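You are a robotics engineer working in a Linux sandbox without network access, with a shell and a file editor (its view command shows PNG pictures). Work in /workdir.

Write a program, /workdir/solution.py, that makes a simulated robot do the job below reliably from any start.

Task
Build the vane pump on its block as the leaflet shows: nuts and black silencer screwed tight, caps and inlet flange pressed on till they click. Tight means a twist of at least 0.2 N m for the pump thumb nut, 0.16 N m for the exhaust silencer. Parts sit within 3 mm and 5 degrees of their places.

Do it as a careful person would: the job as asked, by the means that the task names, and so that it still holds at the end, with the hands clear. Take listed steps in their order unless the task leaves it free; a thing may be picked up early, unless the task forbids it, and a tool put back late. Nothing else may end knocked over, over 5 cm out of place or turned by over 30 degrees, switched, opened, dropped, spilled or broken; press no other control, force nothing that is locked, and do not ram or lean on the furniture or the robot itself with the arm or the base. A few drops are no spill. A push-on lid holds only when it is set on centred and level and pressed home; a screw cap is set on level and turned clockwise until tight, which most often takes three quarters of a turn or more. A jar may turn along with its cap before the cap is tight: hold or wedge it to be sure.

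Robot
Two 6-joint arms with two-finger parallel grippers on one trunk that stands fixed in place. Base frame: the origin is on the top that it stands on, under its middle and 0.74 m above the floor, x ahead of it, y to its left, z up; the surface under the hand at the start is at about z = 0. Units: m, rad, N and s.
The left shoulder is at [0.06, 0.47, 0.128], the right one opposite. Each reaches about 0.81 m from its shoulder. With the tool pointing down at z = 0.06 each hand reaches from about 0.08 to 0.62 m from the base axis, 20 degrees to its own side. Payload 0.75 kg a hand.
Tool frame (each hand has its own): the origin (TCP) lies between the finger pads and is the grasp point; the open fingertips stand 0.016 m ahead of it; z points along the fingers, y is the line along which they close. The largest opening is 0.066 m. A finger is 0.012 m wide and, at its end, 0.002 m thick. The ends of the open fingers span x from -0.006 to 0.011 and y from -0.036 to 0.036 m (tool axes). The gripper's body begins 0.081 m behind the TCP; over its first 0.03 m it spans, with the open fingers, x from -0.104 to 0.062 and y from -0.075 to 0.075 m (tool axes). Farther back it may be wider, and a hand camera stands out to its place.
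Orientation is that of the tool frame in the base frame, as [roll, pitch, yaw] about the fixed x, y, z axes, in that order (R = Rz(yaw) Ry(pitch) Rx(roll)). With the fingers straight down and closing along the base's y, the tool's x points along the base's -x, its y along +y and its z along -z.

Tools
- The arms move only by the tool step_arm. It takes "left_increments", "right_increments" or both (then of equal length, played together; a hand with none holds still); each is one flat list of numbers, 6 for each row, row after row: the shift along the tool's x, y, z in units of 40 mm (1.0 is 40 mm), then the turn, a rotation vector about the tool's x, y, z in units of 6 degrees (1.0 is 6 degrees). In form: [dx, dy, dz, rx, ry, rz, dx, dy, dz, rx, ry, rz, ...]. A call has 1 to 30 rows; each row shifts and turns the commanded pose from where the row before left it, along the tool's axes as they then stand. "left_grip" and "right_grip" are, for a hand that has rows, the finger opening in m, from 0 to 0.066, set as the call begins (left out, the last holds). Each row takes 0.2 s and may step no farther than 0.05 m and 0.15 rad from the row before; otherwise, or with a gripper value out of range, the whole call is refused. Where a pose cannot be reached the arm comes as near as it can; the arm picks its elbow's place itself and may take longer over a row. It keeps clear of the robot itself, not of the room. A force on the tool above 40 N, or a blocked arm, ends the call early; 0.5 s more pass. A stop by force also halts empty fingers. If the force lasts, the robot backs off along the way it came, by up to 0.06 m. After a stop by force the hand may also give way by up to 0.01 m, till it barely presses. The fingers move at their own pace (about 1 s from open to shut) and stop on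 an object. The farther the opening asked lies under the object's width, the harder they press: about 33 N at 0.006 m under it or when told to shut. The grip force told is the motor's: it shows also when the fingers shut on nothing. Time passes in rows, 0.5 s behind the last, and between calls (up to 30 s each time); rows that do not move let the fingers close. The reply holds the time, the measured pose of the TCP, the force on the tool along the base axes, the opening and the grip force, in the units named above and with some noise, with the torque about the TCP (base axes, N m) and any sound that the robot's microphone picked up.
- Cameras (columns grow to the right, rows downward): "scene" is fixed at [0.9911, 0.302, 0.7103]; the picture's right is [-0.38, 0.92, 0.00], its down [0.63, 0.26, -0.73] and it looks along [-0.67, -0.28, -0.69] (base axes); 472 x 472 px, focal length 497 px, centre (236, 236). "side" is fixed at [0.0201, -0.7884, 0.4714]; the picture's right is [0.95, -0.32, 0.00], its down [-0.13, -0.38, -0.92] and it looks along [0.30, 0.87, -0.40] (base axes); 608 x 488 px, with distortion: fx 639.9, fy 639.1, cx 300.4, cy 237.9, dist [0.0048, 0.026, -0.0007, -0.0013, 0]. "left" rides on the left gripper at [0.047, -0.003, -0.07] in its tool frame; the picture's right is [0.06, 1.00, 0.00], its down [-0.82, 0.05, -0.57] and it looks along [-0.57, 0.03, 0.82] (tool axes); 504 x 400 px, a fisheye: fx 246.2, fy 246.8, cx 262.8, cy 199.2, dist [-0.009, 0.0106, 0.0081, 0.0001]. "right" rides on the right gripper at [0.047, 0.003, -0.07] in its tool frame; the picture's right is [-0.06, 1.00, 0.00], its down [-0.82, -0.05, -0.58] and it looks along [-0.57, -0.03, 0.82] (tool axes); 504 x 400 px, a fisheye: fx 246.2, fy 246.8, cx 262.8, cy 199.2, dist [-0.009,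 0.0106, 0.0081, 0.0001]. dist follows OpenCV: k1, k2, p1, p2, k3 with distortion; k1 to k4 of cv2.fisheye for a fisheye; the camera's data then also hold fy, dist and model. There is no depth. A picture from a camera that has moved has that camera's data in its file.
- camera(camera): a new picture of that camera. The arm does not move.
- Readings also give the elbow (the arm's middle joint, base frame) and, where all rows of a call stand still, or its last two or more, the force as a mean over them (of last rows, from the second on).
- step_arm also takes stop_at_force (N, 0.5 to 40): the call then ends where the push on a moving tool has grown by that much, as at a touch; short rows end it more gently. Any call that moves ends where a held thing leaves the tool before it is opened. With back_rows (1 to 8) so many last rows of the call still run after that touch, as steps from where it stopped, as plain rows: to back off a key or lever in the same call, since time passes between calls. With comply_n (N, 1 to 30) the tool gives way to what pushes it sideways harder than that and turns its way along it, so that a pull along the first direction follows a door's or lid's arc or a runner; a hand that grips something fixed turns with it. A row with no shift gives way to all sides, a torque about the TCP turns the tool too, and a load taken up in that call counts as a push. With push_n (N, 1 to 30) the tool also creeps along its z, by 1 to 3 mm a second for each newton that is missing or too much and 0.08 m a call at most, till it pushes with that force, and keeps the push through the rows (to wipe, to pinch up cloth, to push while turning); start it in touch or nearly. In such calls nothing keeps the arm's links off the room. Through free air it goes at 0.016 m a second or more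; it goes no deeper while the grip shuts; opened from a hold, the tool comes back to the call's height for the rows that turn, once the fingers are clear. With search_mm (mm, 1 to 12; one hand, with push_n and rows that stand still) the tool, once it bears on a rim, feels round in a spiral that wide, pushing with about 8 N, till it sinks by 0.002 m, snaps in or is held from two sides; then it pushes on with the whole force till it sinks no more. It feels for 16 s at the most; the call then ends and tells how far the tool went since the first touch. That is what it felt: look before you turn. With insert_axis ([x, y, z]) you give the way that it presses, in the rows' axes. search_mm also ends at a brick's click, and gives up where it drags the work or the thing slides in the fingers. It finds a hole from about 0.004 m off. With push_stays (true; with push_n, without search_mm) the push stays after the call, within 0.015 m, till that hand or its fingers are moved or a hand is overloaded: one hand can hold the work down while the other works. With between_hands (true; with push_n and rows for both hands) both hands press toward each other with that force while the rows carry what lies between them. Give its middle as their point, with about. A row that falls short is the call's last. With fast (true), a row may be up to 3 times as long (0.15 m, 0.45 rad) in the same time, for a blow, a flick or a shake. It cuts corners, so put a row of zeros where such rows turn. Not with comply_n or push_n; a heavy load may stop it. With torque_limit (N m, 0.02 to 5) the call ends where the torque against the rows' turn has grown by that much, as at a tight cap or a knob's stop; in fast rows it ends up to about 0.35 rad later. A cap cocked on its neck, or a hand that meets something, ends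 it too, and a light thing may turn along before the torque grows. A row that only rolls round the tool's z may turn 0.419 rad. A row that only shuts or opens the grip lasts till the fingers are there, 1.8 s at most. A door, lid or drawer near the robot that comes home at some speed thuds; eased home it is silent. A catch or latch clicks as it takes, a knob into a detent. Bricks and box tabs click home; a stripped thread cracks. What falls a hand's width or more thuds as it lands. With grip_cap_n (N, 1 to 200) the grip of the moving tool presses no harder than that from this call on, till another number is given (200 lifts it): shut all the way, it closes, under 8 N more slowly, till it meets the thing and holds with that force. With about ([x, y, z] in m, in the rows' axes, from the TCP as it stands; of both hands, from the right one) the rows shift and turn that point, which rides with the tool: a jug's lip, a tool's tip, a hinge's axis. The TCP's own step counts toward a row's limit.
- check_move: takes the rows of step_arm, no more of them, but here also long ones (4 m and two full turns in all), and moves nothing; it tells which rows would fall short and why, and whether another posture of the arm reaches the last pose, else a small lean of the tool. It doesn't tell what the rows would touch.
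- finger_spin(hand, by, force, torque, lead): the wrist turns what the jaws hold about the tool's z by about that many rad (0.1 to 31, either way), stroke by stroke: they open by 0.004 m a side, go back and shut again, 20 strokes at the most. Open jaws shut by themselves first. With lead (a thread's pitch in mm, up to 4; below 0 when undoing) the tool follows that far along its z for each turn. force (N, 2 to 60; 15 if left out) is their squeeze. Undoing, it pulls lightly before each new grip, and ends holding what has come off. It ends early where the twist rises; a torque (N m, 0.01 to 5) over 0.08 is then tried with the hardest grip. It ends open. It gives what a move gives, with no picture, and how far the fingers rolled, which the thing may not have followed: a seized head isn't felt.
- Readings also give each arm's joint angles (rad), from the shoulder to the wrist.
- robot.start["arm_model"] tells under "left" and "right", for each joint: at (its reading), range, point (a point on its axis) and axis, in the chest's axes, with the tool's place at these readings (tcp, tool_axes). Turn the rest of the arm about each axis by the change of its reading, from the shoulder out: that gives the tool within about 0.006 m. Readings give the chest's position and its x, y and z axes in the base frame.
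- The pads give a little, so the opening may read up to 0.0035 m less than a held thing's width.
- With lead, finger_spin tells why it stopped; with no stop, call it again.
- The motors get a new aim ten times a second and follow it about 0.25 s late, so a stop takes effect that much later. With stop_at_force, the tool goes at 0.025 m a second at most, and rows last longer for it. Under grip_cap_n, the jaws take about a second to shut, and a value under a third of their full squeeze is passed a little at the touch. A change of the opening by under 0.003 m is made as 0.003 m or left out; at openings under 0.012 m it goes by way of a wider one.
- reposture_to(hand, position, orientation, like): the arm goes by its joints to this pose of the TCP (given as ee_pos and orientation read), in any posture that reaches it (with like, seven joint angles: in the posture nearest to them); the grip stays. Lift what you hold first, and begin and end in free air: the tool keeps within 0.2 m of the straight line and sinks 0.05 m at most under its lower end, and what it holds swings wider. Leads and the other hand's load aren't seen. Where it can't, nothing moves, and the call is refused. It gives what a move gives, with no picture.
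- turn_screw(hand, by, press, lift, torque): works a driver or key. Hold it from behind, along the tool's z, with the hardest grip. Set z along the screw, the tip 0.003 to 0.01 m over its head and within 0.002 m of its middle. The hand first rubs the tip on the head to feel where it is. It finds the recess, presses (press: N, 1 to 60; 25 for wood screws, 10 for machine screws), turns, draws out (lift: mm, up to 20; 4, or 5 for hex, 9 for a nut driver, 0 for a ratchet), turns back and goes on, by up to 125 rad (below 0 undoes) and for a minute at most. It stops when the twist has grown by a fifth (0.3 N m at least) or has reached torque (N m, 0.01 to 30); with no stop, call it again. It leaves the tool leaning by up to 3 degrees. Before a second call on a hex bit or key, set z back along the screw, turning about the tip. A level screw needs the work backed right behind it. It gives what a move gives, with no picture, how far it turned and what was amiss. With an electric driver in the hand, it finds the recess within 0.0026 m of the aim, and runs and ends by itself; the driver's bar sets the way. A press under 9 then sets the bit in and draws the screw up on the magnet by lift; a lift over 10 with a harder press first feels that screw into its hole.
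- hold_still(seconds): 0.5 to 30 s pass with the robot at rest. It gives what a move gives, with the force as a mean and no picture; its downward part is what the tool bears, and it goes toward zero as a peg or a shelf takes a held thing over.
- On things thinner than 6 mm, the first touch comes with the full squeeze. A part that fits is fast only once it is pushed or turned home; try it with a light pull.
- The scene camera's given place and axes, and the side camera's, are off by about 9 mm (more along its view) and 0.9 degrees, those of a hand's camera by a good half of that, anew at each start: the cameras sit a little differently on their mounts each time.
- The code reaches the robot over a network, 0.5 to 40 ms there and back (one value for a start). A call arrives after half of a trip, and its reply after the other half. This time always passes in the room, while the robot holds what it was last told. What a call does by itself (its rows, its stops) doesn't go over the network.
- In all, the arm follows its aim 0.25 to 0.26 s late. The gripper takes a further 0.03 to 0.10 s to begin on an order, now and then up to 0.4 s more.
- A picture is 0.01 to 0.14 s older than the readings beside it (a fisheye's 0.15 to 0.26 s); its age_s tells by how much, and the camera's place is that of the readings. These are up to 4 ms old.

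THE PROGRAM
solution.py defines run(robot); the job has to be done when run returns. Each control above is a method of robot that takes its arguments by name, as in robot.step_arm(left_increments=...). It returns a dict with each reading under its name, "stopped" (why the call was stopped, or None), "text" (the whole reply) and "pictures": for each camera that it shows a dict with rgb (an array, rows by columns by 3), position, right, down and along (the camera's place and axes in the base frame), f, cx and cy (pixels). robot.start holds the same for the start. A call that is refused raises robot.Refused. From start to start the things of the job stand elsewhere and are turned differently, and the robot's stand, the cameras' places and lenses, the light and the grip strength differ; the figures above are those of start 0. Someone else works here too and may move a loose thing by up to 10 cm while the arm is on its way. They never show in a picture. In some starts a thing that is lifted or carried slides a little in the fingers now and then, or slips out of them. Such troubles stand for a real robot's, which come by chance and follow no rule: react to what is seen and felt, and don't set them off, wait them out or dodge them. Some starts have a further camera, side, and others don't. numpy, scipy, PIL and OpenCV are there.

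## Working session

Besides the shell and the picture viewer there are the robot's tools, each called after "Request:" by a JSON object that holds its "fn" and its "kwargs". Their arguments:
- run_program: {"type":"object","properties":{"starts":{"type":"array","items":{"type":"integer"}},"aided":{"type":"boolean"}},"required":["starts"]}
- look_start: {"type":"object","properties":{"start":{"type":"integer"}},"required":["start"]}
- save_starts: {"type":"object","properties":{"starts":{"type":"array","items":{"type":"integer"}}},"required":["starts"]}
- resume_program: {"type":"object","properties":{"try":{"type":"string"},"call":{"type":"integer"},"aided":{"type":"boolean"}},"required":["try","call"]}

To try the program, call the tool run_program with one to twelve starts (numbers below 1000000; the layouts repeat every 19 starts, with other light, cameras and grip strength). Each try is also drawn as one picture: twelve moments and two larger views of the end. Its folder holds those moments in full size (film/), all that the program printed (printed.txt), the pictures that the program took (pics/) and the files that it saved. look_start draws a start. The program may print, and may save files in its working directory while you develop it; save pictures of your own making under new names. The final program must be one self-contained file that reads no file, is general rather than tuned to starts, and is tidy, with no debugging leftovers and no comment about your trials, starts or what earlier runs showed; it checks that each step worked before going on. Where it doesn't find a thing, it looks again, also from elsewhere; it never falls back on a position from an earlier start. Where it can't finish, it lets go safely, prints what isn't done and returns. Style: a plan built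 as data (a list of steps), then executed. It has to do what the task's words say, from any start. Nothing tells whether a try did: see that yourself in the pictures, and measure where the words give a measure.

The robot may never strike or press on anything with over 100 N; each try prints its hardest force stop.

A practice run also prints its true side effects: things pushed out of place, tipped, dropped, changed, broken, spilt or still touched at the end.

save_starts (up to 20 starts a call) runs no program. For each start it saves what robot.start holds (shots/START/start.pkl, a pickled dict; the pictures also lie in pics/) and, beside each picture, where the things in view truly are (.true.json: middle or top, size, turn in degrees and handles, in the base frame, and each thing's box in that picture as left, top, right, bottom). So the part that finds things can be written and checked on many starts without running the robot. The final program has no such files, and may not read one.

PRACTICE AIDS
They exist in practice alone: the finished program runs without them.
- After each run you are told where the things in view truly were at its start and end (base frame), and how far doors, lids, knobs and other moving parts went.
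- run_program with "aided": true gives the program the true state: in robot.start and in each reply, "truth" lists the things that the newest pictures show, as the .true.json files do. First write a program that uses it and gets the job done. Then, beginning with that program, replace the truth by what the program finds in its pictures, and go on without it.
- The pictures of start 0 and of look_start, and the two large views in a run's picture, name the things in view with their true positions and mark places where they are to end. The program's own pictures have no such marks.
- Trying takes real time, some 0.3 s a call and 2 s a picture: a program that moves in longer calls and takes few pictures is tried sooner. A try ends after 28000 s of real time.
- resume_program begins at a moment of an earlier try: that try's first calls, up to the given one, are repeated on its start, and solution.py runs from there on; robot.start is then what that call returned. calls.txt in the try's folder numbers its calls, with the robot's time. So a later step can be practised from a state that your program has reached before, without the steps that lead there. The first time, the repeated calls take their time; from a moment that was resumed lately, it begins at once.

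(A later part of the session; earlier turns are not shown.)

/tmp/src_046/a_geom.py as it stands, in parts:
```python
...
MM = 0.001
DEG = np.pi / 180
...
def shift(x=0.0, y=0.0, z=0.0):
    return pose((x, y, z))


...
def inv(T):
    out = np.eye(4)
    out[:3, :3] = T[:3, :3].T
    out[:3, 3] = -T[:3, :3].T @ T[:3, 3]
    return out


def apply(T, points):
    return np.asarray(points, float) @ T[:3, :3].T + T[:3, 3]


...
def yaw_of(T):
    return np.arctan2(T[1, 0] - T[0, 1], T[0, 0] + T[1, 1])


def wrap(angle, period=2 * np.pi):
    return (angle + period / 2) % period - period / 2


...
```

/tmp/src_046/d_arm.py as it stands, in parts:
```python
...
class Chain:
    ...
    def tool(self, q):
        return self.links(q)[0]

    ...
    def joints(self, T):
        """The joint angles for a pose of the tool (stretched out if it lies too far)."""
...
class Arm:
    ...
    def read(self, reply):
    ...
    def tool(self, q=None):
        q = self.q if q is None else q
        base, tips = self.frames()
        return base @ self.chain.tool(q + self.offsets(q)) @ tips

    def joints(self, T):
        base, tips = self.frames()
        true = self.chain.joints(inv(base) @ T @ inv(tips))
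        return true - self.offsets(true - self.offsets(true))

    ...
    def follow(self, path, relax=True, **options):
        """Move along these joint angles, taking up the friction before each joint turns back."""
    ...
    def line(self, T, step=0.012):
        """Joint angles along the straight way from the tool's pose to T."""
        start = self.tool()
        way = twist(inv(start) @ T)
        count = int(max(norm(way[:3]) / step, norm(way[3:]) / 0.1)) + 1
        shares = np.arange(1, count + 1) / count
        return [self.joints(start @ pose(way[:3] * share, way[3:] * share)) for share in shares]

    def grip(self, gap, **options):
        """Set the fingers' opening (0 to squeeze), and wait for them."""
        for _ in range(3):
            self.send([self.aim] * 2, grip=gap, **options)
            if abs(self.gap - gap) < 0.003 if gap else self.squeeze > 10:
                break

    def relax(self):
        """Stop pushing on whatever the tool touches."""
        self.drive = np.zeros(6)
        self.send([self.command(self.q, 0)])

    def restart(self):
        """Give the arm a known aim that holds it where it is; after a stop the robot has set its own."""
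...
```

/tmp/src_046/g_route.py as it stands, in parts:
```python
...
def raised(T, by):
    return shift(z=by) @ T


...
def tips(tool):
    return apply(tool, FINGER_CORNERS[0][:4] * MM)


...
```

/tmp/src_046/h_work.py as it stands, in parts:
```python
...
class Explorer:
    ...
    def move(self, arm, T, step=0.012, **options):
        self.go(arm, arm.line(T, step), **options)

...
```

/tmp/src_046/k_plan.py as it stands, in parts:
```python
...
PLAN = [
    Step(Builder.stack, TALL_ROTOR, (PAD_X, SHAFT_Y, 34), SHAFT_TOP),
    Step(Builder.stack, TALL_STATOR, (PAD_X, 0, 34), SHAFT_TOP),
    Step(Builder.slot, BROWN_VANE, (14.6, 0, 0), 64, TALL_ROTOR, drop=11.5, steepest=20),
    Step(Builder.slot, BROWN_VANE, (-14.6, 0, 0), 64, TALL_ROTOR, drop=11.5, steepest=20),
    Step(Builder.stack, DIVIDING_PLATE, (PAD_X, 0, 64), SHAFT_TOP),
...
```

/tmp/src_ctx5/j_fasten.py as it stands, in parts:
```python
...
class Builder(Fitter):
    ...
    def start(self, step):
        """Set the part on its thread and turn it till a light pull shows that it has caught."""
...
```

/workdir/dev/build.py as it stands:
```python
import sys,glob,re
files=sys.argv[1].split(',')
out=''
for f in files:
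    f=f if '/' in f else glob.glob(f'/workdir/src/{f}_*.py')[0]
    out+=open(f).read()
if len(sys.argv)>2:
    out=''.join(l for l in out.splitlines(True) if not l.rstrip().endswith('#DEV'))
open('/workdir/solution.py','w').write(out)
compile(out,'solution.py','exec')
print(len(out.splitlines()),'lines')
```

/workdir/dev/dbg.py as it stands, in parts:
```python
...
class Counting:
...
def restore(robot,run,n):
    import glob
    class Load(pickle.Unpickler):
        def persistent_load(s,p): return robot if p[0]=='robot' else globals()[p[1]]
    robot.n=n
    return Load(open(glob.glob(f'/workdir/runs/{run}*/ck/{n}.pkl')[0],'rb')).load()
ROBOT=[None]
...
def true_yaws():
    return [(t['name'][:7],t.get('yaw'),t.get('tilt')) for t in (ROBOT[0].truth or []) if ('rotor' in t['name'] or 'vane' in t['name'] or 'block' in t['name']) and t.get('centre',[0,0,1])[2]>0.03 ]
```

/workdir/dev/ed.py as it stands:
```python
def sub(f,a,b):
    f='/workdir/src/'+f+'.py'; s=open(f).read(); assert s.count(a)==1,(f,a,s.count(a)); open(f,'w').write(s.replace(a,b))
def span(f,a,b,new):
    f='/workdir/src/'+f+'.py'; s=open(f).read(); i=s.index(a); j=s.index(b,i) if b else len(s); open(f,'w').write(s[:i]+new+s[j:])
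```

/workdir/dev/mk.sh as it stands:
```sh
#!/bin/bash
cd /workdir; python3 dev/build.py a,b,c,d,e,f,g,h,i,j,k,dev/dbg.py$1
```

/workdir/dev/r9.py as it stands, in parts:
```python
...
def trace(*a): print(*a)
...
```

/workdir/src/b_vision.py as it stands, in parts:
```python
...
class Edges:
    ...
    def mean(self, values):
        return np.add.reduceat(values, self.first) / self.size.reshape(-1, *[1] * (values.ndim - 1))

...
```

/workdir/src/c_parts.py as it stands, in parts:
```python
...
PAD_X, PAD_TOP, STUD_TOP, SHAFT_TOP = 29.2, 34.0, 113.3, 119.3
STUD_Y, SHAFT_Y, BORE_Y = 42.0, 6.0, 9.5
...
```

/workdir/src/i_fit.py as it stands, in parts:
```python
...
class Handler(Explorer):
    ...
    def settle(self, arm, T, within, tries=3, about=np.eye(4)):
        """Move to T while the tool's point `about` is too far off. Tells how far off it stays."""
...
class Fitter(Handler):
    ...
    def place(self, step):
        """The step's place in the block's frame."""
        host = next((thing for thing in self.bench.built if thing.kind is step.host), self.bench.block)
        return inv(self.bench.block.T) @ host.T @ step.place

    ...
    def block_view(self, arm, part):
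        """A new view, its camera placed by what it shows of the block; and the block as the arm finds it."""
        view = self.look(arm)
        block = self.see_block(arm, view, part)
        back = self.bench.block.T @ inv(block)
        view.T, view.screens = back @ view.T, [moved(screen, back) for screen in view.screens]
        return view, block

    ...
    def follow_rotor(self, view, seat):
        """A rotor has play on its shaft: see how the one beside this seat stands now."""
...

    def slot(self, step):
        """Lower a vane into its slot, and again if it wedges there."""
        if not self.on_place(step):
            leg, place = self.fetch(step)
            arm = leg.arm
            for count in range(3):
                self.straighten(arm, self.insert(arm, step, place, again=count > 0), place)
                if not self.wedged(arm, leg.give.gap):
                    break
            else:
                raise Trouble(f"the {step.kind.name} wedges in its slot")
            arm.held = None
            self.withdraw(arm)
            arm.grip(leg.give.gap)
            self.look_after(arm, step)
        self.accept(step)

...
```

View /workdir/v/a.png

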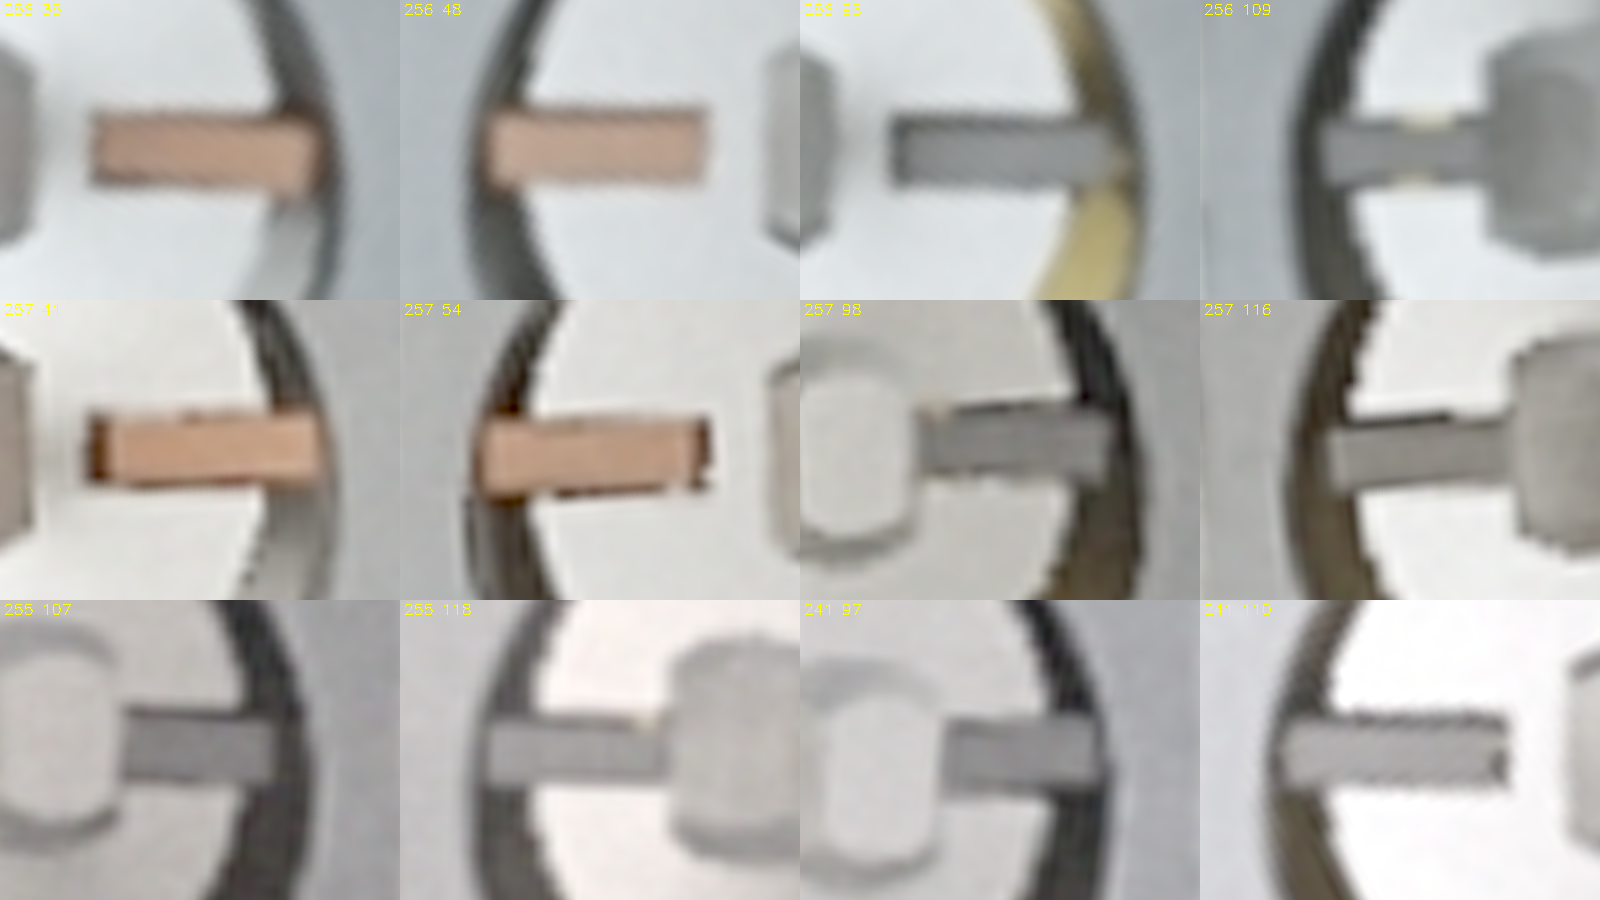

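```bash
cd /workdir; sed -n 174,186p runs/047_start256/calls.txt | cut -c1-160; sed -n 174,186p runs/047_start256/replies.txt | cut -c1-160; ls runs/047_start256/ck | sort -n | tr '\n' ' '; cat > dev/z6.py <<'E'

def run(robot):
    robot=ROBOT[0]=Counting(robot)
    F=restore(robot,'047_start256',149)
    arm=min(F.arms,key=lambda a: robot.start[a.side+'_finger_gap'])
    arm.read(robot.start)
    def say(tag): print(tag,round(arm.gap*1000,1),arm.tool()[:3,3]*1000,[(t['name'][:7],t['centre'],t.get('yaw'),t.get('tilt')) for t in (robot.truth or robot.start['truth']) if ('rotor' in t['name'] or 'vane' in t['name']) and t['centre'][2]>0.03])
    say('start')
    arm.restart(); say('restart')
    arm.relax(); say('relax')
    arm.grip(0.017); say('open')
    F.move(arm, raised(arm.tool(), 0.004)); say('raise')
    arm.grip(0); say('pinch')
E
dev/mk.sh ,dev/z6.py
```

```text
174 393.9 s step_arm
175 395.1 s step_arm
176 395.1 s camera
177 397.1 s step_arm
178 398.9 s step_arm
179 400.6 s step_arm
180 402.4 s step_arm
181 403.1 s step_arm
182 404.3 s step_arm
183 406.0 s step_arm
184 407.2 s step_arm
185 409.4 s step_arm
186 411.8 s step_arm
174 step_arm {} 
175 step_arm {} 
176 camera {'camera': 'right'} taken
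177 step_arm {} 
178 step_arm {} 
179 step_arm {} 
180 step_arm {} 
181 step_arm {} 
182 step_arm {'right_grip': 0.017} 
183 step_arm {} 
184 step_arm {'right_grip': 0.0} 
185 step_arm {} 
186 step_arm {} 
71.pkl 108.pkl 149.pkl 190.pkl 229.pkl 276.pkl 311.pkl 348.pkl 385.pkl 420.pkl 456.pkl 648.pkl 845.pkl 1014.pkl 1056.pkl 1123.pkl 2249 lines
```

Request:
{"fn": "resume_program", "kwargs": {"try": "047_start256", "call": 180, "aided": true}}

```text
start 256: the program ran to its end; ended at 408 s after 5 calls; force stops 0; side effects: none; picture: runs/048_start256/film.png
truly, at the start (base frame, m): tall rotor middle [0.389, 0.095, 0.015], turned -93.0 degrees; tall stator middle [0.241, 0.212, 0.015], turned 32.0 degrees; dividing plate middle [0.417, 0.247, 0.005], turned 95.0 degrees; short rotor middle [0.223, -0.197, 0.01], turned 82.0 degrees; short stator middle [0.3, -0.416, 0.01], turned -158.0 degrees; end plate middle [0.273, -0.304, 0.006], turned 29.0 degrees; brown vane middle [0.24, 0.004, 0.019], turned -90.0 degrees; brown vane middle [0.24, -0.032, 0.019], turned -90.0 degrees; black vane middle [0.24, -0.068, 0.014], turned -90.0 degrees; black vane middle [0.24, -0.104, 0.014], turned -90.0 degrees; pump thumb nut middle [0.422, -0.183, 0.009], turned 63.0 degrees; pump thumb nut middle [0.556, -0.37, 0.009], turned 178.0 degrees; shaft cap middle [0.166, -0.066, 0.009], turned 111.0 degrees; inlet flange middle [0.465, 0.09, 0.015], turned -138.0 degrees; ballast cap middle [0.083, -0.013, 0.009], turned -153.0 degrees; exhaust silencer middle [0.503, -0.033, 0.016], turned -155.0 degrees
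truly, at the end (base frame, m): tall rotor middle [0.39, -0.044, 0.049], turned -89.0 degrees; tall stator middle [0.39, -0.05, 0.049], turned -90.0 degrees; dividing plate middle [0.417, 0.247, 0.005], turned 95.0 degrees; short rotor middle [0.223, -0.197, 0.01], turned 82.0 degrees; short stator middle [0.3, -0.416, 0.01], turned -158.0 degrees; end plate middle [0.273, -0.304, 0.006], turned 29.0 degrees; brown vane middle [0.24, 0.004, 0.019], turned -90.0 degrees; brown vane middle [0.404, -0.043, 0.049], turned -90.0 degrees; black vane middle [0.24, -0.068, 0.014], turned -90.0 degrees; black vane middle [0.24, -0.104, 0.014], turned -90.0 degrees; pump thumb nut middle [0.422, -0.183, 0.009], turned 63.0 degrees; pump thumb nut middle [0.556, -0.37, 0.009], turned 178.0 degrees; shaft cap middle [0.166, -0.066, 0.009], turned 111.0 degrees; inlet flange middle [0.465, 0.09, 0.015], turned -138.0 degrees; ballast cap middle [0.083, -0.013, 0.009], turned -153.0 degrees; exhaust silencer middle [0.503, -0.033, 0.016], turned -155.0 degrees
start 3.0 [403.91 -42.88  80.18] [('tall ro', [0.39, -0.044, 0.049], -89.0, 0), ('brown v', [0.404, -0.044, 0.058], -90.0, 0)]
restart 3.0 [404.11 -43.17  80.88] [('tall ro', [0.39, -0.044, 0.049], -89.0, 0), ('brown v', [0.404, -0.044, 0.059], -90.0, 0)]
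relax 3.0 [404.11 -43.17  80.98] [('tall ro', [0.39, -0.044, 0.049], -89.0, 0), ('brown v', [0.404, -0.043, 0.059], -90.0, 0)]
open 16.6 [403.91 -42.78  81.28] [('tall ro', [0.39, -0.044, 0.049], -89.0, 0), ('brown v', [0.404, -0.043, 0.049], -90.0, 0)]
raise 16.6 [403.92 -42.19  87.37] [('tall ro', [0.39, -0.044, 0.049], -89.0, 0), ('brown v', [0.404, -0.043, 0.049], -90.0, 0)]
pinch 0.0 [403.71 -41.99  85.37] [('tall ro', [0.39, -0.044, 0.049], -89.0, 0), ('brown v', [0.404, -0.043, 0.049], -90.0, 0)]
```

```bash
cd /workdir; python3 - <<'E'
exec(open('dev/ed.py').read())
sub('i_fit','''    def slot(self, step):
''','''    def rock(self, arm, step):
        """With the shut fingertips on the slot's mouth, turn the rotor aside and back to the middle of its play.
        A vane may turn as it lands; the slot's wall so lays it straight."""
        rotor = next(thing for thing in self.bench.built if thing.kind is step.host)
        for goal, within in ((5 * DEG, 1.5 * DEG), (0, 1.2 * DEG)):
            for _ in range(8):
                view, block = self.block_view(arm, rotor)
                self.follow_rotor(view, rotor.T)
                miss = goal - wrap(yaw_of(inv(self.bench.block.T) @ rotor.T), np.pi)
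                if abs(miss) < within:
                    break
                mouth = apply(block @ self.place(step), (0, 0, rotor.kind.height))
                tool = raised(arm.tool(), mouth[2] - 0.003 - tips(arm.tool())[:, 2].min())
                for T in [tool] * (not _ and goal > 0) + [shift(*np.cross((0, 0, miss), mouth - apply(block, (PAD_X * MM, SHAFT_Y * MM, 0)))) @ tool]:
                    arm.follow(arm.line(T, 0.003), relax=False)
                    trace('rock',round(miss/DEG,1),(tips(arm.tool()).mean(0)-mouth)*1000,arm.force,true_yaws()) #DEV
        arm.relax()

    def slot(self, step):
''')
E
cat > dev/z6.py <<'E'

def run(robot):
    robot=ROBOT[0]=Counting(robot)
    F=restore(robot,'047_start256',190); step=PLAN[3]
    arm=min(F.arms,key=lambda a: robot.start[a.side+'_finger_gap'])
    for a in F.arms: a.read(robot.start)
    arm.restart(); home=arm.tool()
    for k in range(6):
        F.rock(arm,step); F.move(arm,raised(arm.tool(),0.005)); F.settle(arm,home,0.001); print(true_yaws())
E
dev/mk.sh ,dev/z6.py
```

```text
2263 lines
```

Request:
{"fn": "resume_program", "kwargs": {"try": "047_start256", "call": 221, "aided": true}}

```text
start 256: the program ran to its end; ended at 608 s after 180 calls; force stops 0; side effects: none; picture: runs/049_start256/film.png
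truly, at the start (base frame, m): tall rotor middle [0.389, 0.095, 0.015], turned -93.0 degrees; tall stator middle [0.241, 0.212, 0.015], turned 32.0 degrees; dividing plate middle [0.417, 0.247, 0.005], turned 95.0 degrees; short rotor middle [0.223, -0.197, 0.01], turned 82.0 degrees; short stator middle [0.3, -0.416, 0.01], turned -158.0 degrees; end plate middle [0.273, -0.304, 0.006], turned 29.0 degrees; brown vane middle [0.24, 0.004, 0.019], turned -90.0 degrees; brown vane middle [0.24, -0.032, 0.019], turned -90.0 degrees; black vane middle [0.24, -0.068, 0.014], turned -90.0 degrees; black vane middle [0.24, -0.104, 0.014], turned -90.0 degrees; pump thumb nut middle [0.422, -0.183, 0.009], turned 63.0 degrees; pump thumb nut middle [0.556, -0.37, 0.009], turned 178.0 degrees; shaft cap middle [0.166, -0.066, 0.009], turned 111.0 degrees; inlet flange middle [0.465, 0.09, 0.015], turned -138.0 degrees; ballast cap middle [0.083, -0.013, 0.009], turned -153.0 degrees; exhaust silencer middle [0.503, -0.033, 0.016], turned -155.0 degrees
truly, at the end (base frame, m): tall rotor middle [0.39, -0.043, 0.049], turned -91.0 degrees; tall stator middle [0.39, -0.049, 0.049], turned -90.0 degrees; dividing plate middle [0.417, 0.247, 0.005], turned 95.0 degrees; short rotor middle [0.223, -0.197, 0.01], turned 82.0 degrees; short stator middle [0.3, -0.416, 0.01], turned -158.0 degrees; end plate middle [0.273, -0.304, 0.006], turned 29.0 degrees; brown vane middle [0.376, -0.044, 0.049], turned 89.0 degrees; brown vane middle [0.404, -0.044, 0.049], turned -86.0 degrees; black vane middle [0.24, -0.068, 0.014], turned -90.0 degrees; black vane middle [0.24, -0.104, 0.014], turned -90.0 degrees; pump thumb nut middle [0.422, -0.183, 0.009], turned 63.0 degrees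; pump thumb nut middle [0.556, -0.37, 0.009], turned 178.0 degrees; shaft cap middle [0.166, -0.066, 0.009], turned 111.0 degrees; inlet flange middle [0.465, 0.09, 0.015], turned -138.0 degrees; ballast cap middle [0.083, -0.013, 0.009], turned -153.0 degrees; exhaust silencer middle [0.503, -0.033, 0.016], turned -155.0 degrees
[('tall ro', -89.0, 0), ('brown v', 91.0, 0), ('brown v', -84.0, 0)]
[('tall ro', -89.0, 0), ('brown v', 91.0, 0), ('brown v', -84.0, 0)]
[('tall ro', -89.0, 0), ('brown v', 91.0, 0), ('brown v', -84.0, 0)]
[('tall ro', -91.0, 0), ('brown v', 89.0, 0), ('brown v', -86.0, 0)]
[('tall ro', -91.0, 0), ('brown v', 89.0, 0), ('brown v', -86.0, 0)]
[('tall ro', -91.0, 0), ('brown v', 89.0, 0), ('brown v', -86.0, 0)]
```

```bash
cd /workdir; grep -e rock -e rotor -e settle runs/049*/trace.txt | sed -E "s/  +/ /g; s/\('(tall ro|brown v|short r|black v)', //g" | cut -c1-150 | head -90
```

```text
[192] rotor 0.92 [29.1 6.49 34.95 -0.03 0. 1.42] [-89.0, 0), 91.0, 0), -84.0, 0)]
[193] rock 3.6 [-3.08 -0.96 1.97] [ 6. 8.3 17.3] [-89.0, 0), 91.0, 0), -84.0, 0)]
[194] rock 3.6 [-3.16 -0.93 1.96] [ 4.3 7.9 15.3] [-89.0, 0), 91.0, 0), -84.0, 0)]
[195] rotor 0.97 [29.07 6.47 34.85 -0.03 0. 1.28] [-89.0, 0), 91.0, 0), -84.0, 0)]
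[196] rock 3.7 [-3.15 -1.18 1.7 ] [ 8.8 12.9 15.7] [-89.0, 0), 91.0, 0), -84.0, 0)]
[197] rotor 0.95 [29.06 6.49 34.81 -0.03 0. 1.37] [-89.0, 0), 91.0, 0), -84.0, 0)]
[198] rock 3.6 [-3.03 -1.22 1.83] [ 8. 12.8 17.1] [-89.0, 0), 91.0, 0), -84.0, 0)]
[199] rotor 0.97 [29.04 6.5 34.8 -0.03 -0. 1.25] [-89.0, 0), 91.0, 0), -84.0, 0)]
[200] rock 3.8 [-3.11 -1.22 1.74] [ 7.1 11.6 15.6] [-89.0, 0), 91.0, 0), -84.0, 0)]
[201] rotor 0.98 [29.04 6.5 34.77 -0.02 -0. 1.25] [-89.0, 0), 91.0, 0), -84.0, 0)]
[202] rock 3.7 [-3.2 -1.19 1.74] [ 8. 12.6 15.5] [-89.0, 0), 91.0, 0), -84.0, 0)]
[203] rotor 0.97 [29.04 6.5 34.72 -0.02 -0. 1.27] [-89.0, 0), 91.0, 0), -84.0, 0)]
[204] rock 3.7 [-3.09 -1.2 1.92] [ 7.4 12.6 16. ] [-89.0, 0), 91.0, 0), -84.0, 0)]
[205] rotor 0.97 [29.06 6.5 34.7 -0.01 -0. 1.24] [-89.0, 0), 91.0, 0), -84.0, 0)]
[206] rock 3.8 [-3.07 -1.28 1.51] [ 7.2 12.5 15.3] [-89.0, 0), 91.0, 0), -84.0, 0)]
[207] rotor 0.97 [29.04 6.49 34.73 -0.01 -0.01 1.32] [-89.0, 0), 91.0, 0), -84.0, 0)]
[208] rock 3.7 [-3.15 -1.15 1.84] [ 7.7 11.4 15.7] [-89.0, 0), 91.0, 0), -84.0, 0)]
[209] rotor 0.97 [29.05 6.48 34.73 -0.01 -0.01 1.36] [-89.0, 0), 91.0, 0), -84.0, 0)]
[210] rock -1.4 [-3.12 -1.14 2.01] [ 5.3 9.7 16.4] [-89.0, 0), 91.0, 0), -84.0, 0)]
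[211] rotor 0.96 [29.06 6.49 34.65 -0.01 -0.01 1.27] [-89.0, 0), 91.0, 0), -84.0, 0)]
[212] rock -1.3 [-3.21 -1.18 1.91] [ 5.1 9.4 16.8] [-89.0, 0), 91.0, 0), -84.0, 0)]
[213] rotor 0.96 [29.08 6.52 34.66 -0. -0.01 1.19] [-89.0, 0), 91.0, 0), -84.0, 0)]
[218] settle 3 [-0.2 1. 1.09]
[219] rotor 0.93 [29.14 6.52 34.91 -0.01 -0.01 1.19] [-89.0, 0), 91.0, 0), -84.0, 0)]
[220] rock 3.8 [-2.92 -0.62 1.57] [ 5.2 7.9 16.3] [-89.0, 0), 91.0, 0), -84.0, 0)]
[221] rock 3.8 [-2.94 -0.68 1.55] [ 4.6 7.8 15. ] [-89.0, 0), 91.0, 0), -84.0, 0)]
[222] rotor 0.96 [28.93 6.41 34.74 0. -0.03 1.34] [-89.0, 0), 91.0, 0), -84.0, 0)]
[223] rock 3.7 [-2.92 -0.3 1.72] [ 7. 12.3 16. ] [-89.0, 0), 91.0, 0), -84.0, 0)]
[224] rotor 0.94 [28.93 6.42 34.7 0.01 -0.03 1.42] [-89.0, 0), 91.0, 0), -84.0, 0)]
[225] rock 3.6 [-2.93 -0.34 1.84] [ 8.6 12.5 16.1] [-89.0, 0), 91.0, 0), -84.0, 0)]
[226] rotor 0.95 [28.92 6.42 34.65 0.01 -0.03 1.4 ] [-89.0, 0), 91.0, 0), -84.0, 0)]
[227] rock 3.6 [-2.81 -0.39 1.73] [ 8.8 12.7 15.6] [-89.0, 0), 91.0, 0), -84.0, 0)]
[228] rotor 0.96 [28.93 6.42 34.67 0.01 -0.03 1.37] [-89.0, 0), 91.0, 0), -84.0, 0)]
[229] rock 3.6 [-2.92 -0.36 1.74] [ 8.1 12.1 15.7] [-89.0, 0), 91.0, 0), -84.0, 0)]
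[230] rotor 0.97 [28.95 6.45 34.74 0.01 -0.03 1.32] [-89.0, 0), 91.0, 0), -84.0, 0)]
[231] rock 3.7 [-2.95 -0.39 1.77] [ 7.7 12.6 15.7] [-89.0, 0), 91.0, 0), -84.0, 0)]
[232] rotor 0.97 [28.96 6.42 34.73 0.02 -0.03 1.28] [-89.0, 0), 91.0, 0), -84.0, 0)]
[233] rock 3.7 [-3.02 -0.4 1.9 ] [ 7.5 11.7 15.3] [-89.0, 0), 91.0, 0), -84.0, 0)]
[234] rotor 0.96 [28.96 6.43 34.66 0.02 -0.03 1.23] [-89.0, 0), 91.0, 0), -84.0, 0)]
[235] rock 3.8 [-2.94 -0.31 1.84] [ 7.4 12.9 16.1] [-89.0, 0), 91.0, 0), -84.0, 0)]
[236] rotor 0.94 [28.98 6.42 34.65 0.03 -0.04 1.32] [-89.0, 0), 91.0, 0), -84.0, 0)]
[237] rock -1.3 [-2.92 -0.41 1.86] [ 4.6 7.1 14.5] [-89.0, 0), 91.0, 0), -84.0, 0)]
[238] rotor 0.95 [28.98 6.42 34.6 0.03 -0.04 1.34] [-89.0, 0), 91.0, 0), -84.0, 0)]
[239] rock -1.3 [-2.89 -0.34 1.89] [ 4.9 9.7 15.7] [-89.0, 0), 91.0, 0), -84.0, 0)]
[240] rotor 0.95 [29.03 6.42 34.63 0.03 -0.04 1.33] [-89.0, 0), 91.0, 0), -84.0, 0)]
[241] rock -1.3 [-3. -0.35 2.03] [ 5.8 10.1 16. ] [-89.0, 0), 91.0, 0), -84.0, 0)]
[242] rotor 0.96 [29.01 6.42 34.69 0.03 -0.04 1.37] [-89.0, 0), 91.0, 0), -84.0, 0)]
[243] rock -1.4 [-2.93 -0.33 1.94] [ 4.8 7.8 16.9] [-89.0, 0), 91.0, 0), -84.0, 0)]
[244] rotor 0.95 [29.01 6.44 34.61 0.04 -0.05 1.32] [-89.0, 0), 91.0, 0), -84.0, 0)]
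[245] rock -1.3 [-2.85 -0.38 1.89] [ 5.5 8.1 15.2] [-89.0, 0), 91.0, 0), -84.0, 0)]
[246] rotor 0.95 [28.98 6.45 34.63 0.04 -0.05 1.27] [-89.0, 0), 91.0, 0), -84.0, 0)]
[247] rock -1.3 [-2.93 -0.42 2.06] [ 5.1 8.2 15.7] [-89.0, 0), 91.0, 0), -84.0, 0)]
[248] rotor 0.94 [28.98 6.44 34.53 0.04 -0.05 1.24] [-89.0, 0), 91.0, 0), -84.0, 0)]
[249] rock -1.2 [-3.02 -0.34 2.1 ] [ 4.3 7.7 16.6] [-89.0, 0), 91.0, 0), -84.0, 0)]
[250] rotor 0.96 [28.98 6.43 34.52 0.05 -0.06 1.3 ] [-89.0, 0), 91.0, 0), -84.0, 0)]
[251] rock -1.3 [-2.96 -0.4 2.27] [ 6.7 8.9 15.7] [-89.0, 0), 91.0, 0), -84.0, 0)]
[255] settle 2 [ 0.21 0.79 -0.02]
[256] rotor 0.92 [28.98 6.42 34.76 0.05 -0.06 1.33] [-89.0, 0), 91.0, 0), -84.0, 0)]
[257] rock 3.7 [-2.36 -0.17 1.72] [ 5.3 7.9 16.6] [-89.0, 0), 91.0, 0), -84.0, 0)]
[258] rock 3.7 [-2.4 -0.08 1.61] [ 6. 11.6 16.6] [-89.0, 0), 91.0, 0), -84.0, 0)]
[259] rotor 0.97 [28.99 6.43 34.75 0.05 -0.06 1.31] [-89.0, 0), 91.0, 0), -84.0, 0)]
[260] rock 3.7 [-1.84 -0.07 1.87] [ 8.2 13. 16.4] [-89.0, 0), 91.0, 0), -84.0, 0)]
[261] rotor 0.96 [28.98 6.45 34.88 0.05 -0.06 1.27] [-89.0, 0), 91.0, 0), -84.0, 0)]
[262] rock 3.7 [-1.97 -0.11 1.78] [ 6.7 11.1 16.6] [-89.0, 0), 91.0, 0), -84.0, 0)]
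[263] rotor 0.98 [28.97 6.44 34.81 0.05 -0.06 1.32] [-89.0, 0), 91.0, 0), -84.0, 0)]
[264] rock 3.7 [-1.86 -0.06 1.82] [ 5.9 10. 15.6] [-89.0, 0), 91.0, 0), -84.0, 0)]
[265] rotor 0.97 [28.98 6.45 34.82 0.06 -0.07 1.36] [-89.0, 0), 91.0, 0), -84.0, 0)]
[266] rock 3.6 [-1.88 -0. 1.79] [ 6.4 10.7 16. ] [-89.0, 0), 91.0, 0), -84.0, 0)]
[267] rotor 0.97 [28.98 6.45 34.82 0.06 -0.07 1.34] [-89.0, 0), 91.0, 0), -84.0, 0)]
[268] rock 3.7 [-1.93 -0.1 1.79] [ 8.3 12.7 15.4] [-89.0, 0), 91.0, 0), -84.0, 0)]
[269] rotor 0.97 [28.98 6.44 34.82 0.06 -0.07 1.33] [-89.0, 0), 91.0, 0), -84.0, 0)]
[270] rock 3.7 [-1.87 -0.01 1.94] [ 7.1 11.1 16.6] [-89.0, 0), 91.0, 0), -84.0, 0)]
[271] rotor 0.96 [28.94 6.43 34.79 0.06 -0.07 1.34] [-89.0, 0), 91.0, 0), -84.0, 0)]
[272] rock 3.7 [-1.97 -0.11 1.87] [ 6.4 10.4 15.3] [-89.0, 0), 91.0, 0), -84.0, 0)]
[273] rotor 0.96 [28.95 6.44 34.68 0.06 -0.08 1.2 ] [-89.0, 0), 91.0, 0), -84.0, 0)]
[274] rock -1.2 [-1.57 -0.02 1.86] [ 5.3 9. 15.7] [-89.0, 0), 91.0, 0), -84.0, 0)]
[275] rotor 0.96 [28.95 6.44 34.75 0.06 -0.08 1.23] [-89.0, 0), 91.0, 0), -84.0, 0)]
[276] rock -1.2 [-1.89 -0.09 1.91] [ 5.2 8.3 15.8] [-89.0, 0), 91.0, 0), -84.0, 0)]
[277] rotor 0.96 [28.96 6.46 34.71 0.07 -0.08 1.23] [-89.0, 0), 91.0, 0), -84.0, 0)]
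[278] rock -1.2 [-1.88 -0.11 1.93] [ 3.8 7.3 17. ] [-89.0, 0), 91.0, 0), -84.0, 0)]
[279] rotor 0.96 [28.95 6.47 34.77 0.07 -0.08 1.21] [-89.0, 0), 91.0, 0), -84.0, 0)]
[280] rock -1.2 [-1.84 -0.12 1.97] [ 3.8 6.2 15.7] [-89.0, 0), 91.0, 0), -84.0, 0)]
[281] rotor 0.96 [28.97 6.47 34.78 0.07 -0.08 1.22] [-89.0, 0), 91.0, 0), -84.0, 0)]
[282] rock -1.2 [-1.79 0.1 2.06] [ 4.2 7.1 16.4] [-89.0, 0), 91.0, 0), -84.0, 0)]
[283] rotor 0.96 [28.99 6.45 34.63 0.07 -0.09 1.2 ] [-89.0, 0), 91.0, 0), -84.0, 0)]
[284] rock -1.2 [-1.54 0.13 2.02] [ 4.5 7.9 18. ] [-89.0, 0), 91.0, 0), -84.0, 0)]
[285] rotor 0.93 [28.99 6.47 34.95 0.08 -0.09 1.1 ] [-89.0, 0), 91.0, 0), -84.0, 0)]
[287] settle 0 [-0.26 0.19 1.33]
[288] rotor 0.97 [29.02 6.45 34.73 0.08 -0.09 1.15] [-89.0, 0), 91.0, 0), -84.0, 0)]
[289] rock 3.8 [-1.79 -0.44 2. ] [ 4.6 6.3 15.7] [-89.0, 0), 91.0, 0), -84.0, 0)]
```

```bash
cd /workdir; python3 - <<'E'
exec(open('dev/ed.py').read())
span('i_fit','    def rock(self','    def slot(self','''    def rock(self, arm, step):
        """With the shut fingertips on the slot's mouth, turn the rotor aside and back to the middle of its play.
        A vane may turn as it lands; the slot's wall so lays it straight."""
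        rotor = next(thing for thing in self.bench.built if thing.kind is step.host)
        lever = np.cross((0, 0, 1), rotor.T[:3, :3] @ step.place[:3, 3])
        arm.follow(arm.line(raised(arm.tool(), -0.008), 0.002), relax=False)
        for goal, way in ((4 * DEG, 1), (0.7 * DEG, -1)):
            tool = raised(arm.tool(), -0.001)
            for count in range(1, 11):
                self.follow_rotor(self.block_view(arm, rotor)[0], rotor.T)
                if way * (goal - wrap(yaw_of(inv(self.bench.block.T) @ rotor.T), np.pi)) < 0:
                    break
                arm.follow([arm.joints(shift(*way * count * 0.05 * lever) @ tool)], relax=False)
                trace('rock',way,count,(arm.tool()-tool)[:3,3]*1000,arm.force,true_yaws()) #DEV
        arm.relax()

''')
E
dev/mk.sh ,dev/z6.py
```

```text
2261 lines
```

Request:
{"fn": "resume_program", "kwargs": {"try": "047_start256", "call": 221, "aided": true}}

```text
start 256: the program ran to its end; ended at 651 s after 269 calls; force stops 0; side effects: none; picture: runs/050_start256/film.png
truly, at the start (base frame, m): tall rotor middle [0.389, 0.095, 0.015], turned -93.0 degrees; tall stator middle [0.241, 0.212, 0.015], turned 32.0 degrees; dividing plate middle [0.417, 0.247, 0.005], turned 95.0 degrees; short rotor middle [0.223, -0.197, 0.01], turned 82.0 degrees; short stator middle [0.3, -0.416, 0.01], turned -158.0 degrees; end plate middle [0.273, -0.304, 0.006], turned 29.0 degrees; brown vane middle [0.24, 0.004, 0.019], turned -90.0 degrees; brown vane middle [0.24, -0.032, 0.019], turned -90.0 degrees; black vane middle [0.24, -0.068, 0.014], turned -90.0 degrees; black vane middle [0.24, -0.104, 0.014], turned -90.0 degrees; pump thumb nut middle [0.422, -0.183, 0.009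], turned 63.0 degrees; pump thumb nut middle [0.556, -0.37, 0.009], turned 178.0 degrees; shaft cap middle [0.166, -0.066, 0.009], turned 111.0 degrees; inlet flange middle [0.465, 0.09, 0.015], turned -138.0 degrees; ballast cap middle [0.083, -0.013, 0.009], turned -153.0 degrees; exhaust silencer middle [0.503, -0.033, 0.016], turned -155.0 degrees
truly, at the end (base frame, m): tall rotor middle [0.39, -0.044, 0.049], turned -89.0 degrees; tall stator middle [0.39, -0.05, 0.049], turned -90.0 degrees; dividing plate middle [0.417, 0.247, 0.005], turned 95.0 degrees; short rotor middle [0.223, -0.197, 0.01], turned 82.0 degrees; short stator middle [0.3, -0.416, 0.01], turned -158.0 degrees; end plate middle [0.273, -0.304, 0.006], turned 29.0 degrees; brown vane middle [0.404, -0.043, 0.049], turned -84.0 degrees; black vane middle [0.24, -0.068, 0.014], turned -90.0 degrees; black vane middle [0.24, -0.104, 0.014], turned -90.0 degrees; pump thumb nut middle [0.422, -0.183, 0.009], turned 63.0 degrees; pump thumb nut middle [0.556, -0.37, 0.009], turned 178.0 degrees; shaft cap middle [0.166, -0.066, 0.009], turned 111.0 degrees; inlet flange middle [0.465, 0.09, 0.015], turned -138.0 degrees; ballast cap middle [0.083, -0.013, 0.009], turned -153.0 degrees; exhaust silencer middle [0.503, -0.033, 0.016], turned -155.0 degrees; pump leaflet middle [0.654, -0.094, 0.133], turned -93.0 degrees
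[('tall ro', -89.0, 0), ('brown v', -84.0, 0)]
[('tall ro', -89.0, 0), ('brown v', -84.0, 0)]
[('tall ro', -89.0, 0), ('brown v', -84.0, 0)]
[('tall ro', -89.0, 0), ('brown v', -84.0, 0)]
[('tall ro', -89.0, 0), ('brown v', -84.0, 0)]
[('tall ro', -89.0, 0), ('brown v', -84.0, 0)]
```

```bash
cd /workdir; grep -e rock -e settle runs/050*/trace.txt | sed -E "s/  +/ /g; s/\('(tall ro|brown v|short r|black v)', //g; s/\.0, 0\)//g" | cut -c1-110 | head -70
```

```text
[194] rock 1 1 [ 0.01 -0.1 1.08] [ 9.6 13.5 6.9] [-89, -84]
[196] rock 1 2 [-0.08 -0.1 1.06] [11.3 18.2 11.1] [-89, -84]
[198] rock 1 3 [-0.17 -0.21 1.05] [12.1 19.3 11.5] [-89, -84]
[200] rock 1 4 [-0.07 -0.9 1.25] [10.9 19.3 12.2] [-89, -84]
[202] rock 1 5 [-0.27 -1.3 1.25] [11.3 19.9 13.2] [-89, -84]
[204] rock 1 6 [-0.97 -1.8 1.26] [ 5.9 10.5 10.1] [-89, -84]
[206] rock 1 7 [-1.28 -2.49 1.27] [ 7.5 13.9 9.1] [-89, -84]
[208] rock 1 8 [-1.48 -3.59 1.29] [10.7 19.7 12.4] [-89, -84]
[210] rock 1 9 [-2.07 -4.3 1.09] [10.5 19.2 12.6] [-89, -84]
[212] rock 1 10 [-2.17 -4.5 1.09] [ 8.2 15.6 11.1] [-89, -84]
[214] rock -1 1 [ 0.01 -0.01 1. ] [ 4. 5.2 10. ] [-89, -84]
[216] rock -1 2 [ 0.1 -0.01 1.1 ] [ -5.2 -11.5 1.1] [-89, -84]
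[218] rock -1 3 [-2.28 1.67 1.19] [-4.1 -7.3 1.3] [-89, -84]
[220] rock -1 4 [-2.49 2.78 0.81] [-10.4 -15.8 -2.9] [-89, -84]
[222] rock -1 5 [-2.19 3.18 0.81] [-10.7 -16.6 -1.8] [-89, -84]
[224] rock -1 6 [-1.69 3.28 1. ] [ -9. -12.8 -0.5] [-89, -84]
[226] rock -1 7 [-1.49 3.28 1. ] [ -8. -12. 1.5] [-89, -84]
[228] rock -1 8 [-0.29 4.88 1.18] [-10.4 -16.4 -0.5] [-89, -84]
[230] rock -1 9 [-0.59 5.37 1.18] [ -8.2 -15. -1.6] [-89, -84]
[232] rock -1 10 [-1.79 6.97 0.99] [ -9.5 -15.9 -2.1] [-89, -84]
[237] settle 3 [-1.2 -0.2 -0.39]
[240] rock 1 1 [ 0.01 -0. 1.08] [ 8.6 15.5 9.6] [-89, -84]
[242] rock 1 2 [-0.18 -0.3 1.16] [10.6 19. 5.1] [-89, -84]
[244] rock 1 3 [-0.28 -0.4 1.06] [4.4 9. 7.5] [-89, -84]
[246] rock 1 4 [-0.27 -0.5 1.05] [ 9.1 16.2 11.3] [-89, -84]
[248] rock 1 5 [-0.78 -1.9 0.88] [2.5 4.4 6. ] [-89, -84]
[250] rock 1 6 [-0.78 -2.4 1.08] [ 9.3 18.4 12. ] [-89, -84]
[252] rock 1 7 [-1.38 -3.5 1.1 ] [10.8 18.1 7.5] [-89, -84]
[254] rock 1 8 [-1.38 -3.9 1. ] [ 9.5 18.1 5.9] [-89, -84]
[256] rock 1 9 [-2.18 -5.5 1.11] [ 9.8 18.1 1.4] [-89, -84]
[258] rock 1 10 [-2.18 -5.98 1. ] [-2. -0.6 2.8] [-89, -84]
[260] rock -1 1 [-0.01 0.01 1.01] [ -7.6 -12.3 1. ] [-89, -84]
[262] rock -1 2 [0.89 1.5 1.29] [ -8.9 -14.1 -1.2] [-89, -84]
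[264] rock -1 3 [0.79 1.9 1.29] [ -9.9 -16.9 -1.1] [-89, -84]
[266] rock -1 4 [1.2 3.39 1.07] [-10. -15.3 -1.2] [-89, -84]
[268] rock -1 5 [0.81 3.88 1.07] [ 0.2 -0.2 5.7] [-89, -84]
[270] rock -1 6 [0.4 3.78 1.18] [ -5.5 -11.8 -0.4] [-89, -84]
[272] rock -1 7 [-0.1 3.99 1.18] [ -9.7 -15.7 -1.9] [-89, -84]
[274] rock -1 8 [-0.89 4.88 0.98] [-10.6 -15.7 -2.7] [-89, -84]
[276] rock -1 9 [-0.99 5.27 0.98] [ -9.1 -16.2 -1.4] [-89, -84]
[278] rock -1 10 [-0.5 6.07 0.98] [-10.1 -17.2 -0.7] [-89, -84]
[282] settle 2 [-0.1 0.8 0.38]
[285] rock 1 1 [ 0.01 -0. 1.08] [ 9. 15.5 9.4] [-89, -84]
[287] rock 1 2 [ 0.01 -0.1 1.17] [10.6 18.8 7. ] [-89, -84]
[289] rock 1 3 [-0.89 -1.2 1.19] [10.6 18.4 2.6] [-89, -84]
[291] rock 1 4 [-0.98 -1.9 1.18] [6.3 9.8 1.4] [-89, -84]
[293] rock 1 5 [-1.48 -2.8 0.98] [-1.5 0.3 6.2] [-89, -84]
[295] rock 1 6 [-1.19 -3.29 1.11] [-7.1 -8.1 2.1] [-89, -84]
[297] rock 1 7 [-1.18 -3.3 0.98] [ 9.7 16.6 11.2] [-89, -84]
[299] rock 1 8 [-1.17 -3.4 0.97] [ 9. 16.6 11.4] [-89, -84]
[301] rock 1 9 [-1.27 -3.6 0.97] [ 9.9 19.2 11.9] [-89, -84]
[303] rock 1 10 [-1.88 -5.19 1.19] [ 9.8 19.4 9.3] [-89, -84]
[305] rock -1 1 [-0.1 -0.2 0.91] [ 0.5 -0.9 6.6] [-89, -84]
[307] rock -1 2 [0. 0.1 1. ] [ -9.9 -15.5 -0.1] [-89, -84]
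[309] rock -1 3 [-0.49 1.49 0.79] [ -8.9 -15.8 -0.2] [-89, -84]
[311] rock -1 4 [-0.69 1.99 0.79] [ -8.5 -14.9 -1.3] [-89, -84]
[313] rock -1 5 [-0.79 2.98 0.78] [-10.3 -16.4 -1.1] [-89, -84]
[315] rock -1 6 [-0.9 3.59 0.9 ] [ -9.9 -15.6 -1.4] [-89, -84]
[317] rock -1 7 [-0.39 4.67 0.89] [-10.5 -17.9 -1.9] [-89, -84]
[319] rock -1 8 [-0.39 4.97 0.98] [-4.5 -9.2 1.7] [-89, -84]
[321] rock -1 9 [-1. 6.37 0.89] [-10.9 -17.7 -1.9] [-89, -84]
[323] rock -1 10 [-0.9 6.67 0.89] [-4.8 -8.6 1.4] [-89, -84]
[326] settle 1 [-0.51 -0.79 -0.19]
[329] rock 1 1 [ 0.01 -0.1 1.07] [ 8. 15. 9.5] [-89, -84]
[331] rock 1 2 [-0.08 -0.1 1.06] [ 7.9 15.4 12.7] [-89, -84]
[333] rock 1 3 [-0.08 -0.2 1.06] [ 9.4 18.8 12.9] [-89, -84]
[335] rock 1 4 [-0.09 -0.29 1.06] [ 9.9 18.3 13.3] [-89, -84]
[337] rock 1 5 [-0.98 -2. 1.08] [4.3 9.5 3.8] [-89, -84]
[339] rock 1 6 [-1.08 -2.49 0.98] [3.6 9. 9.2] [-89, -84]
[341] rock 1 7 [-1.18 -2.7 1.28] [ 5.8 14.5 11.4] [-89, -84]
```

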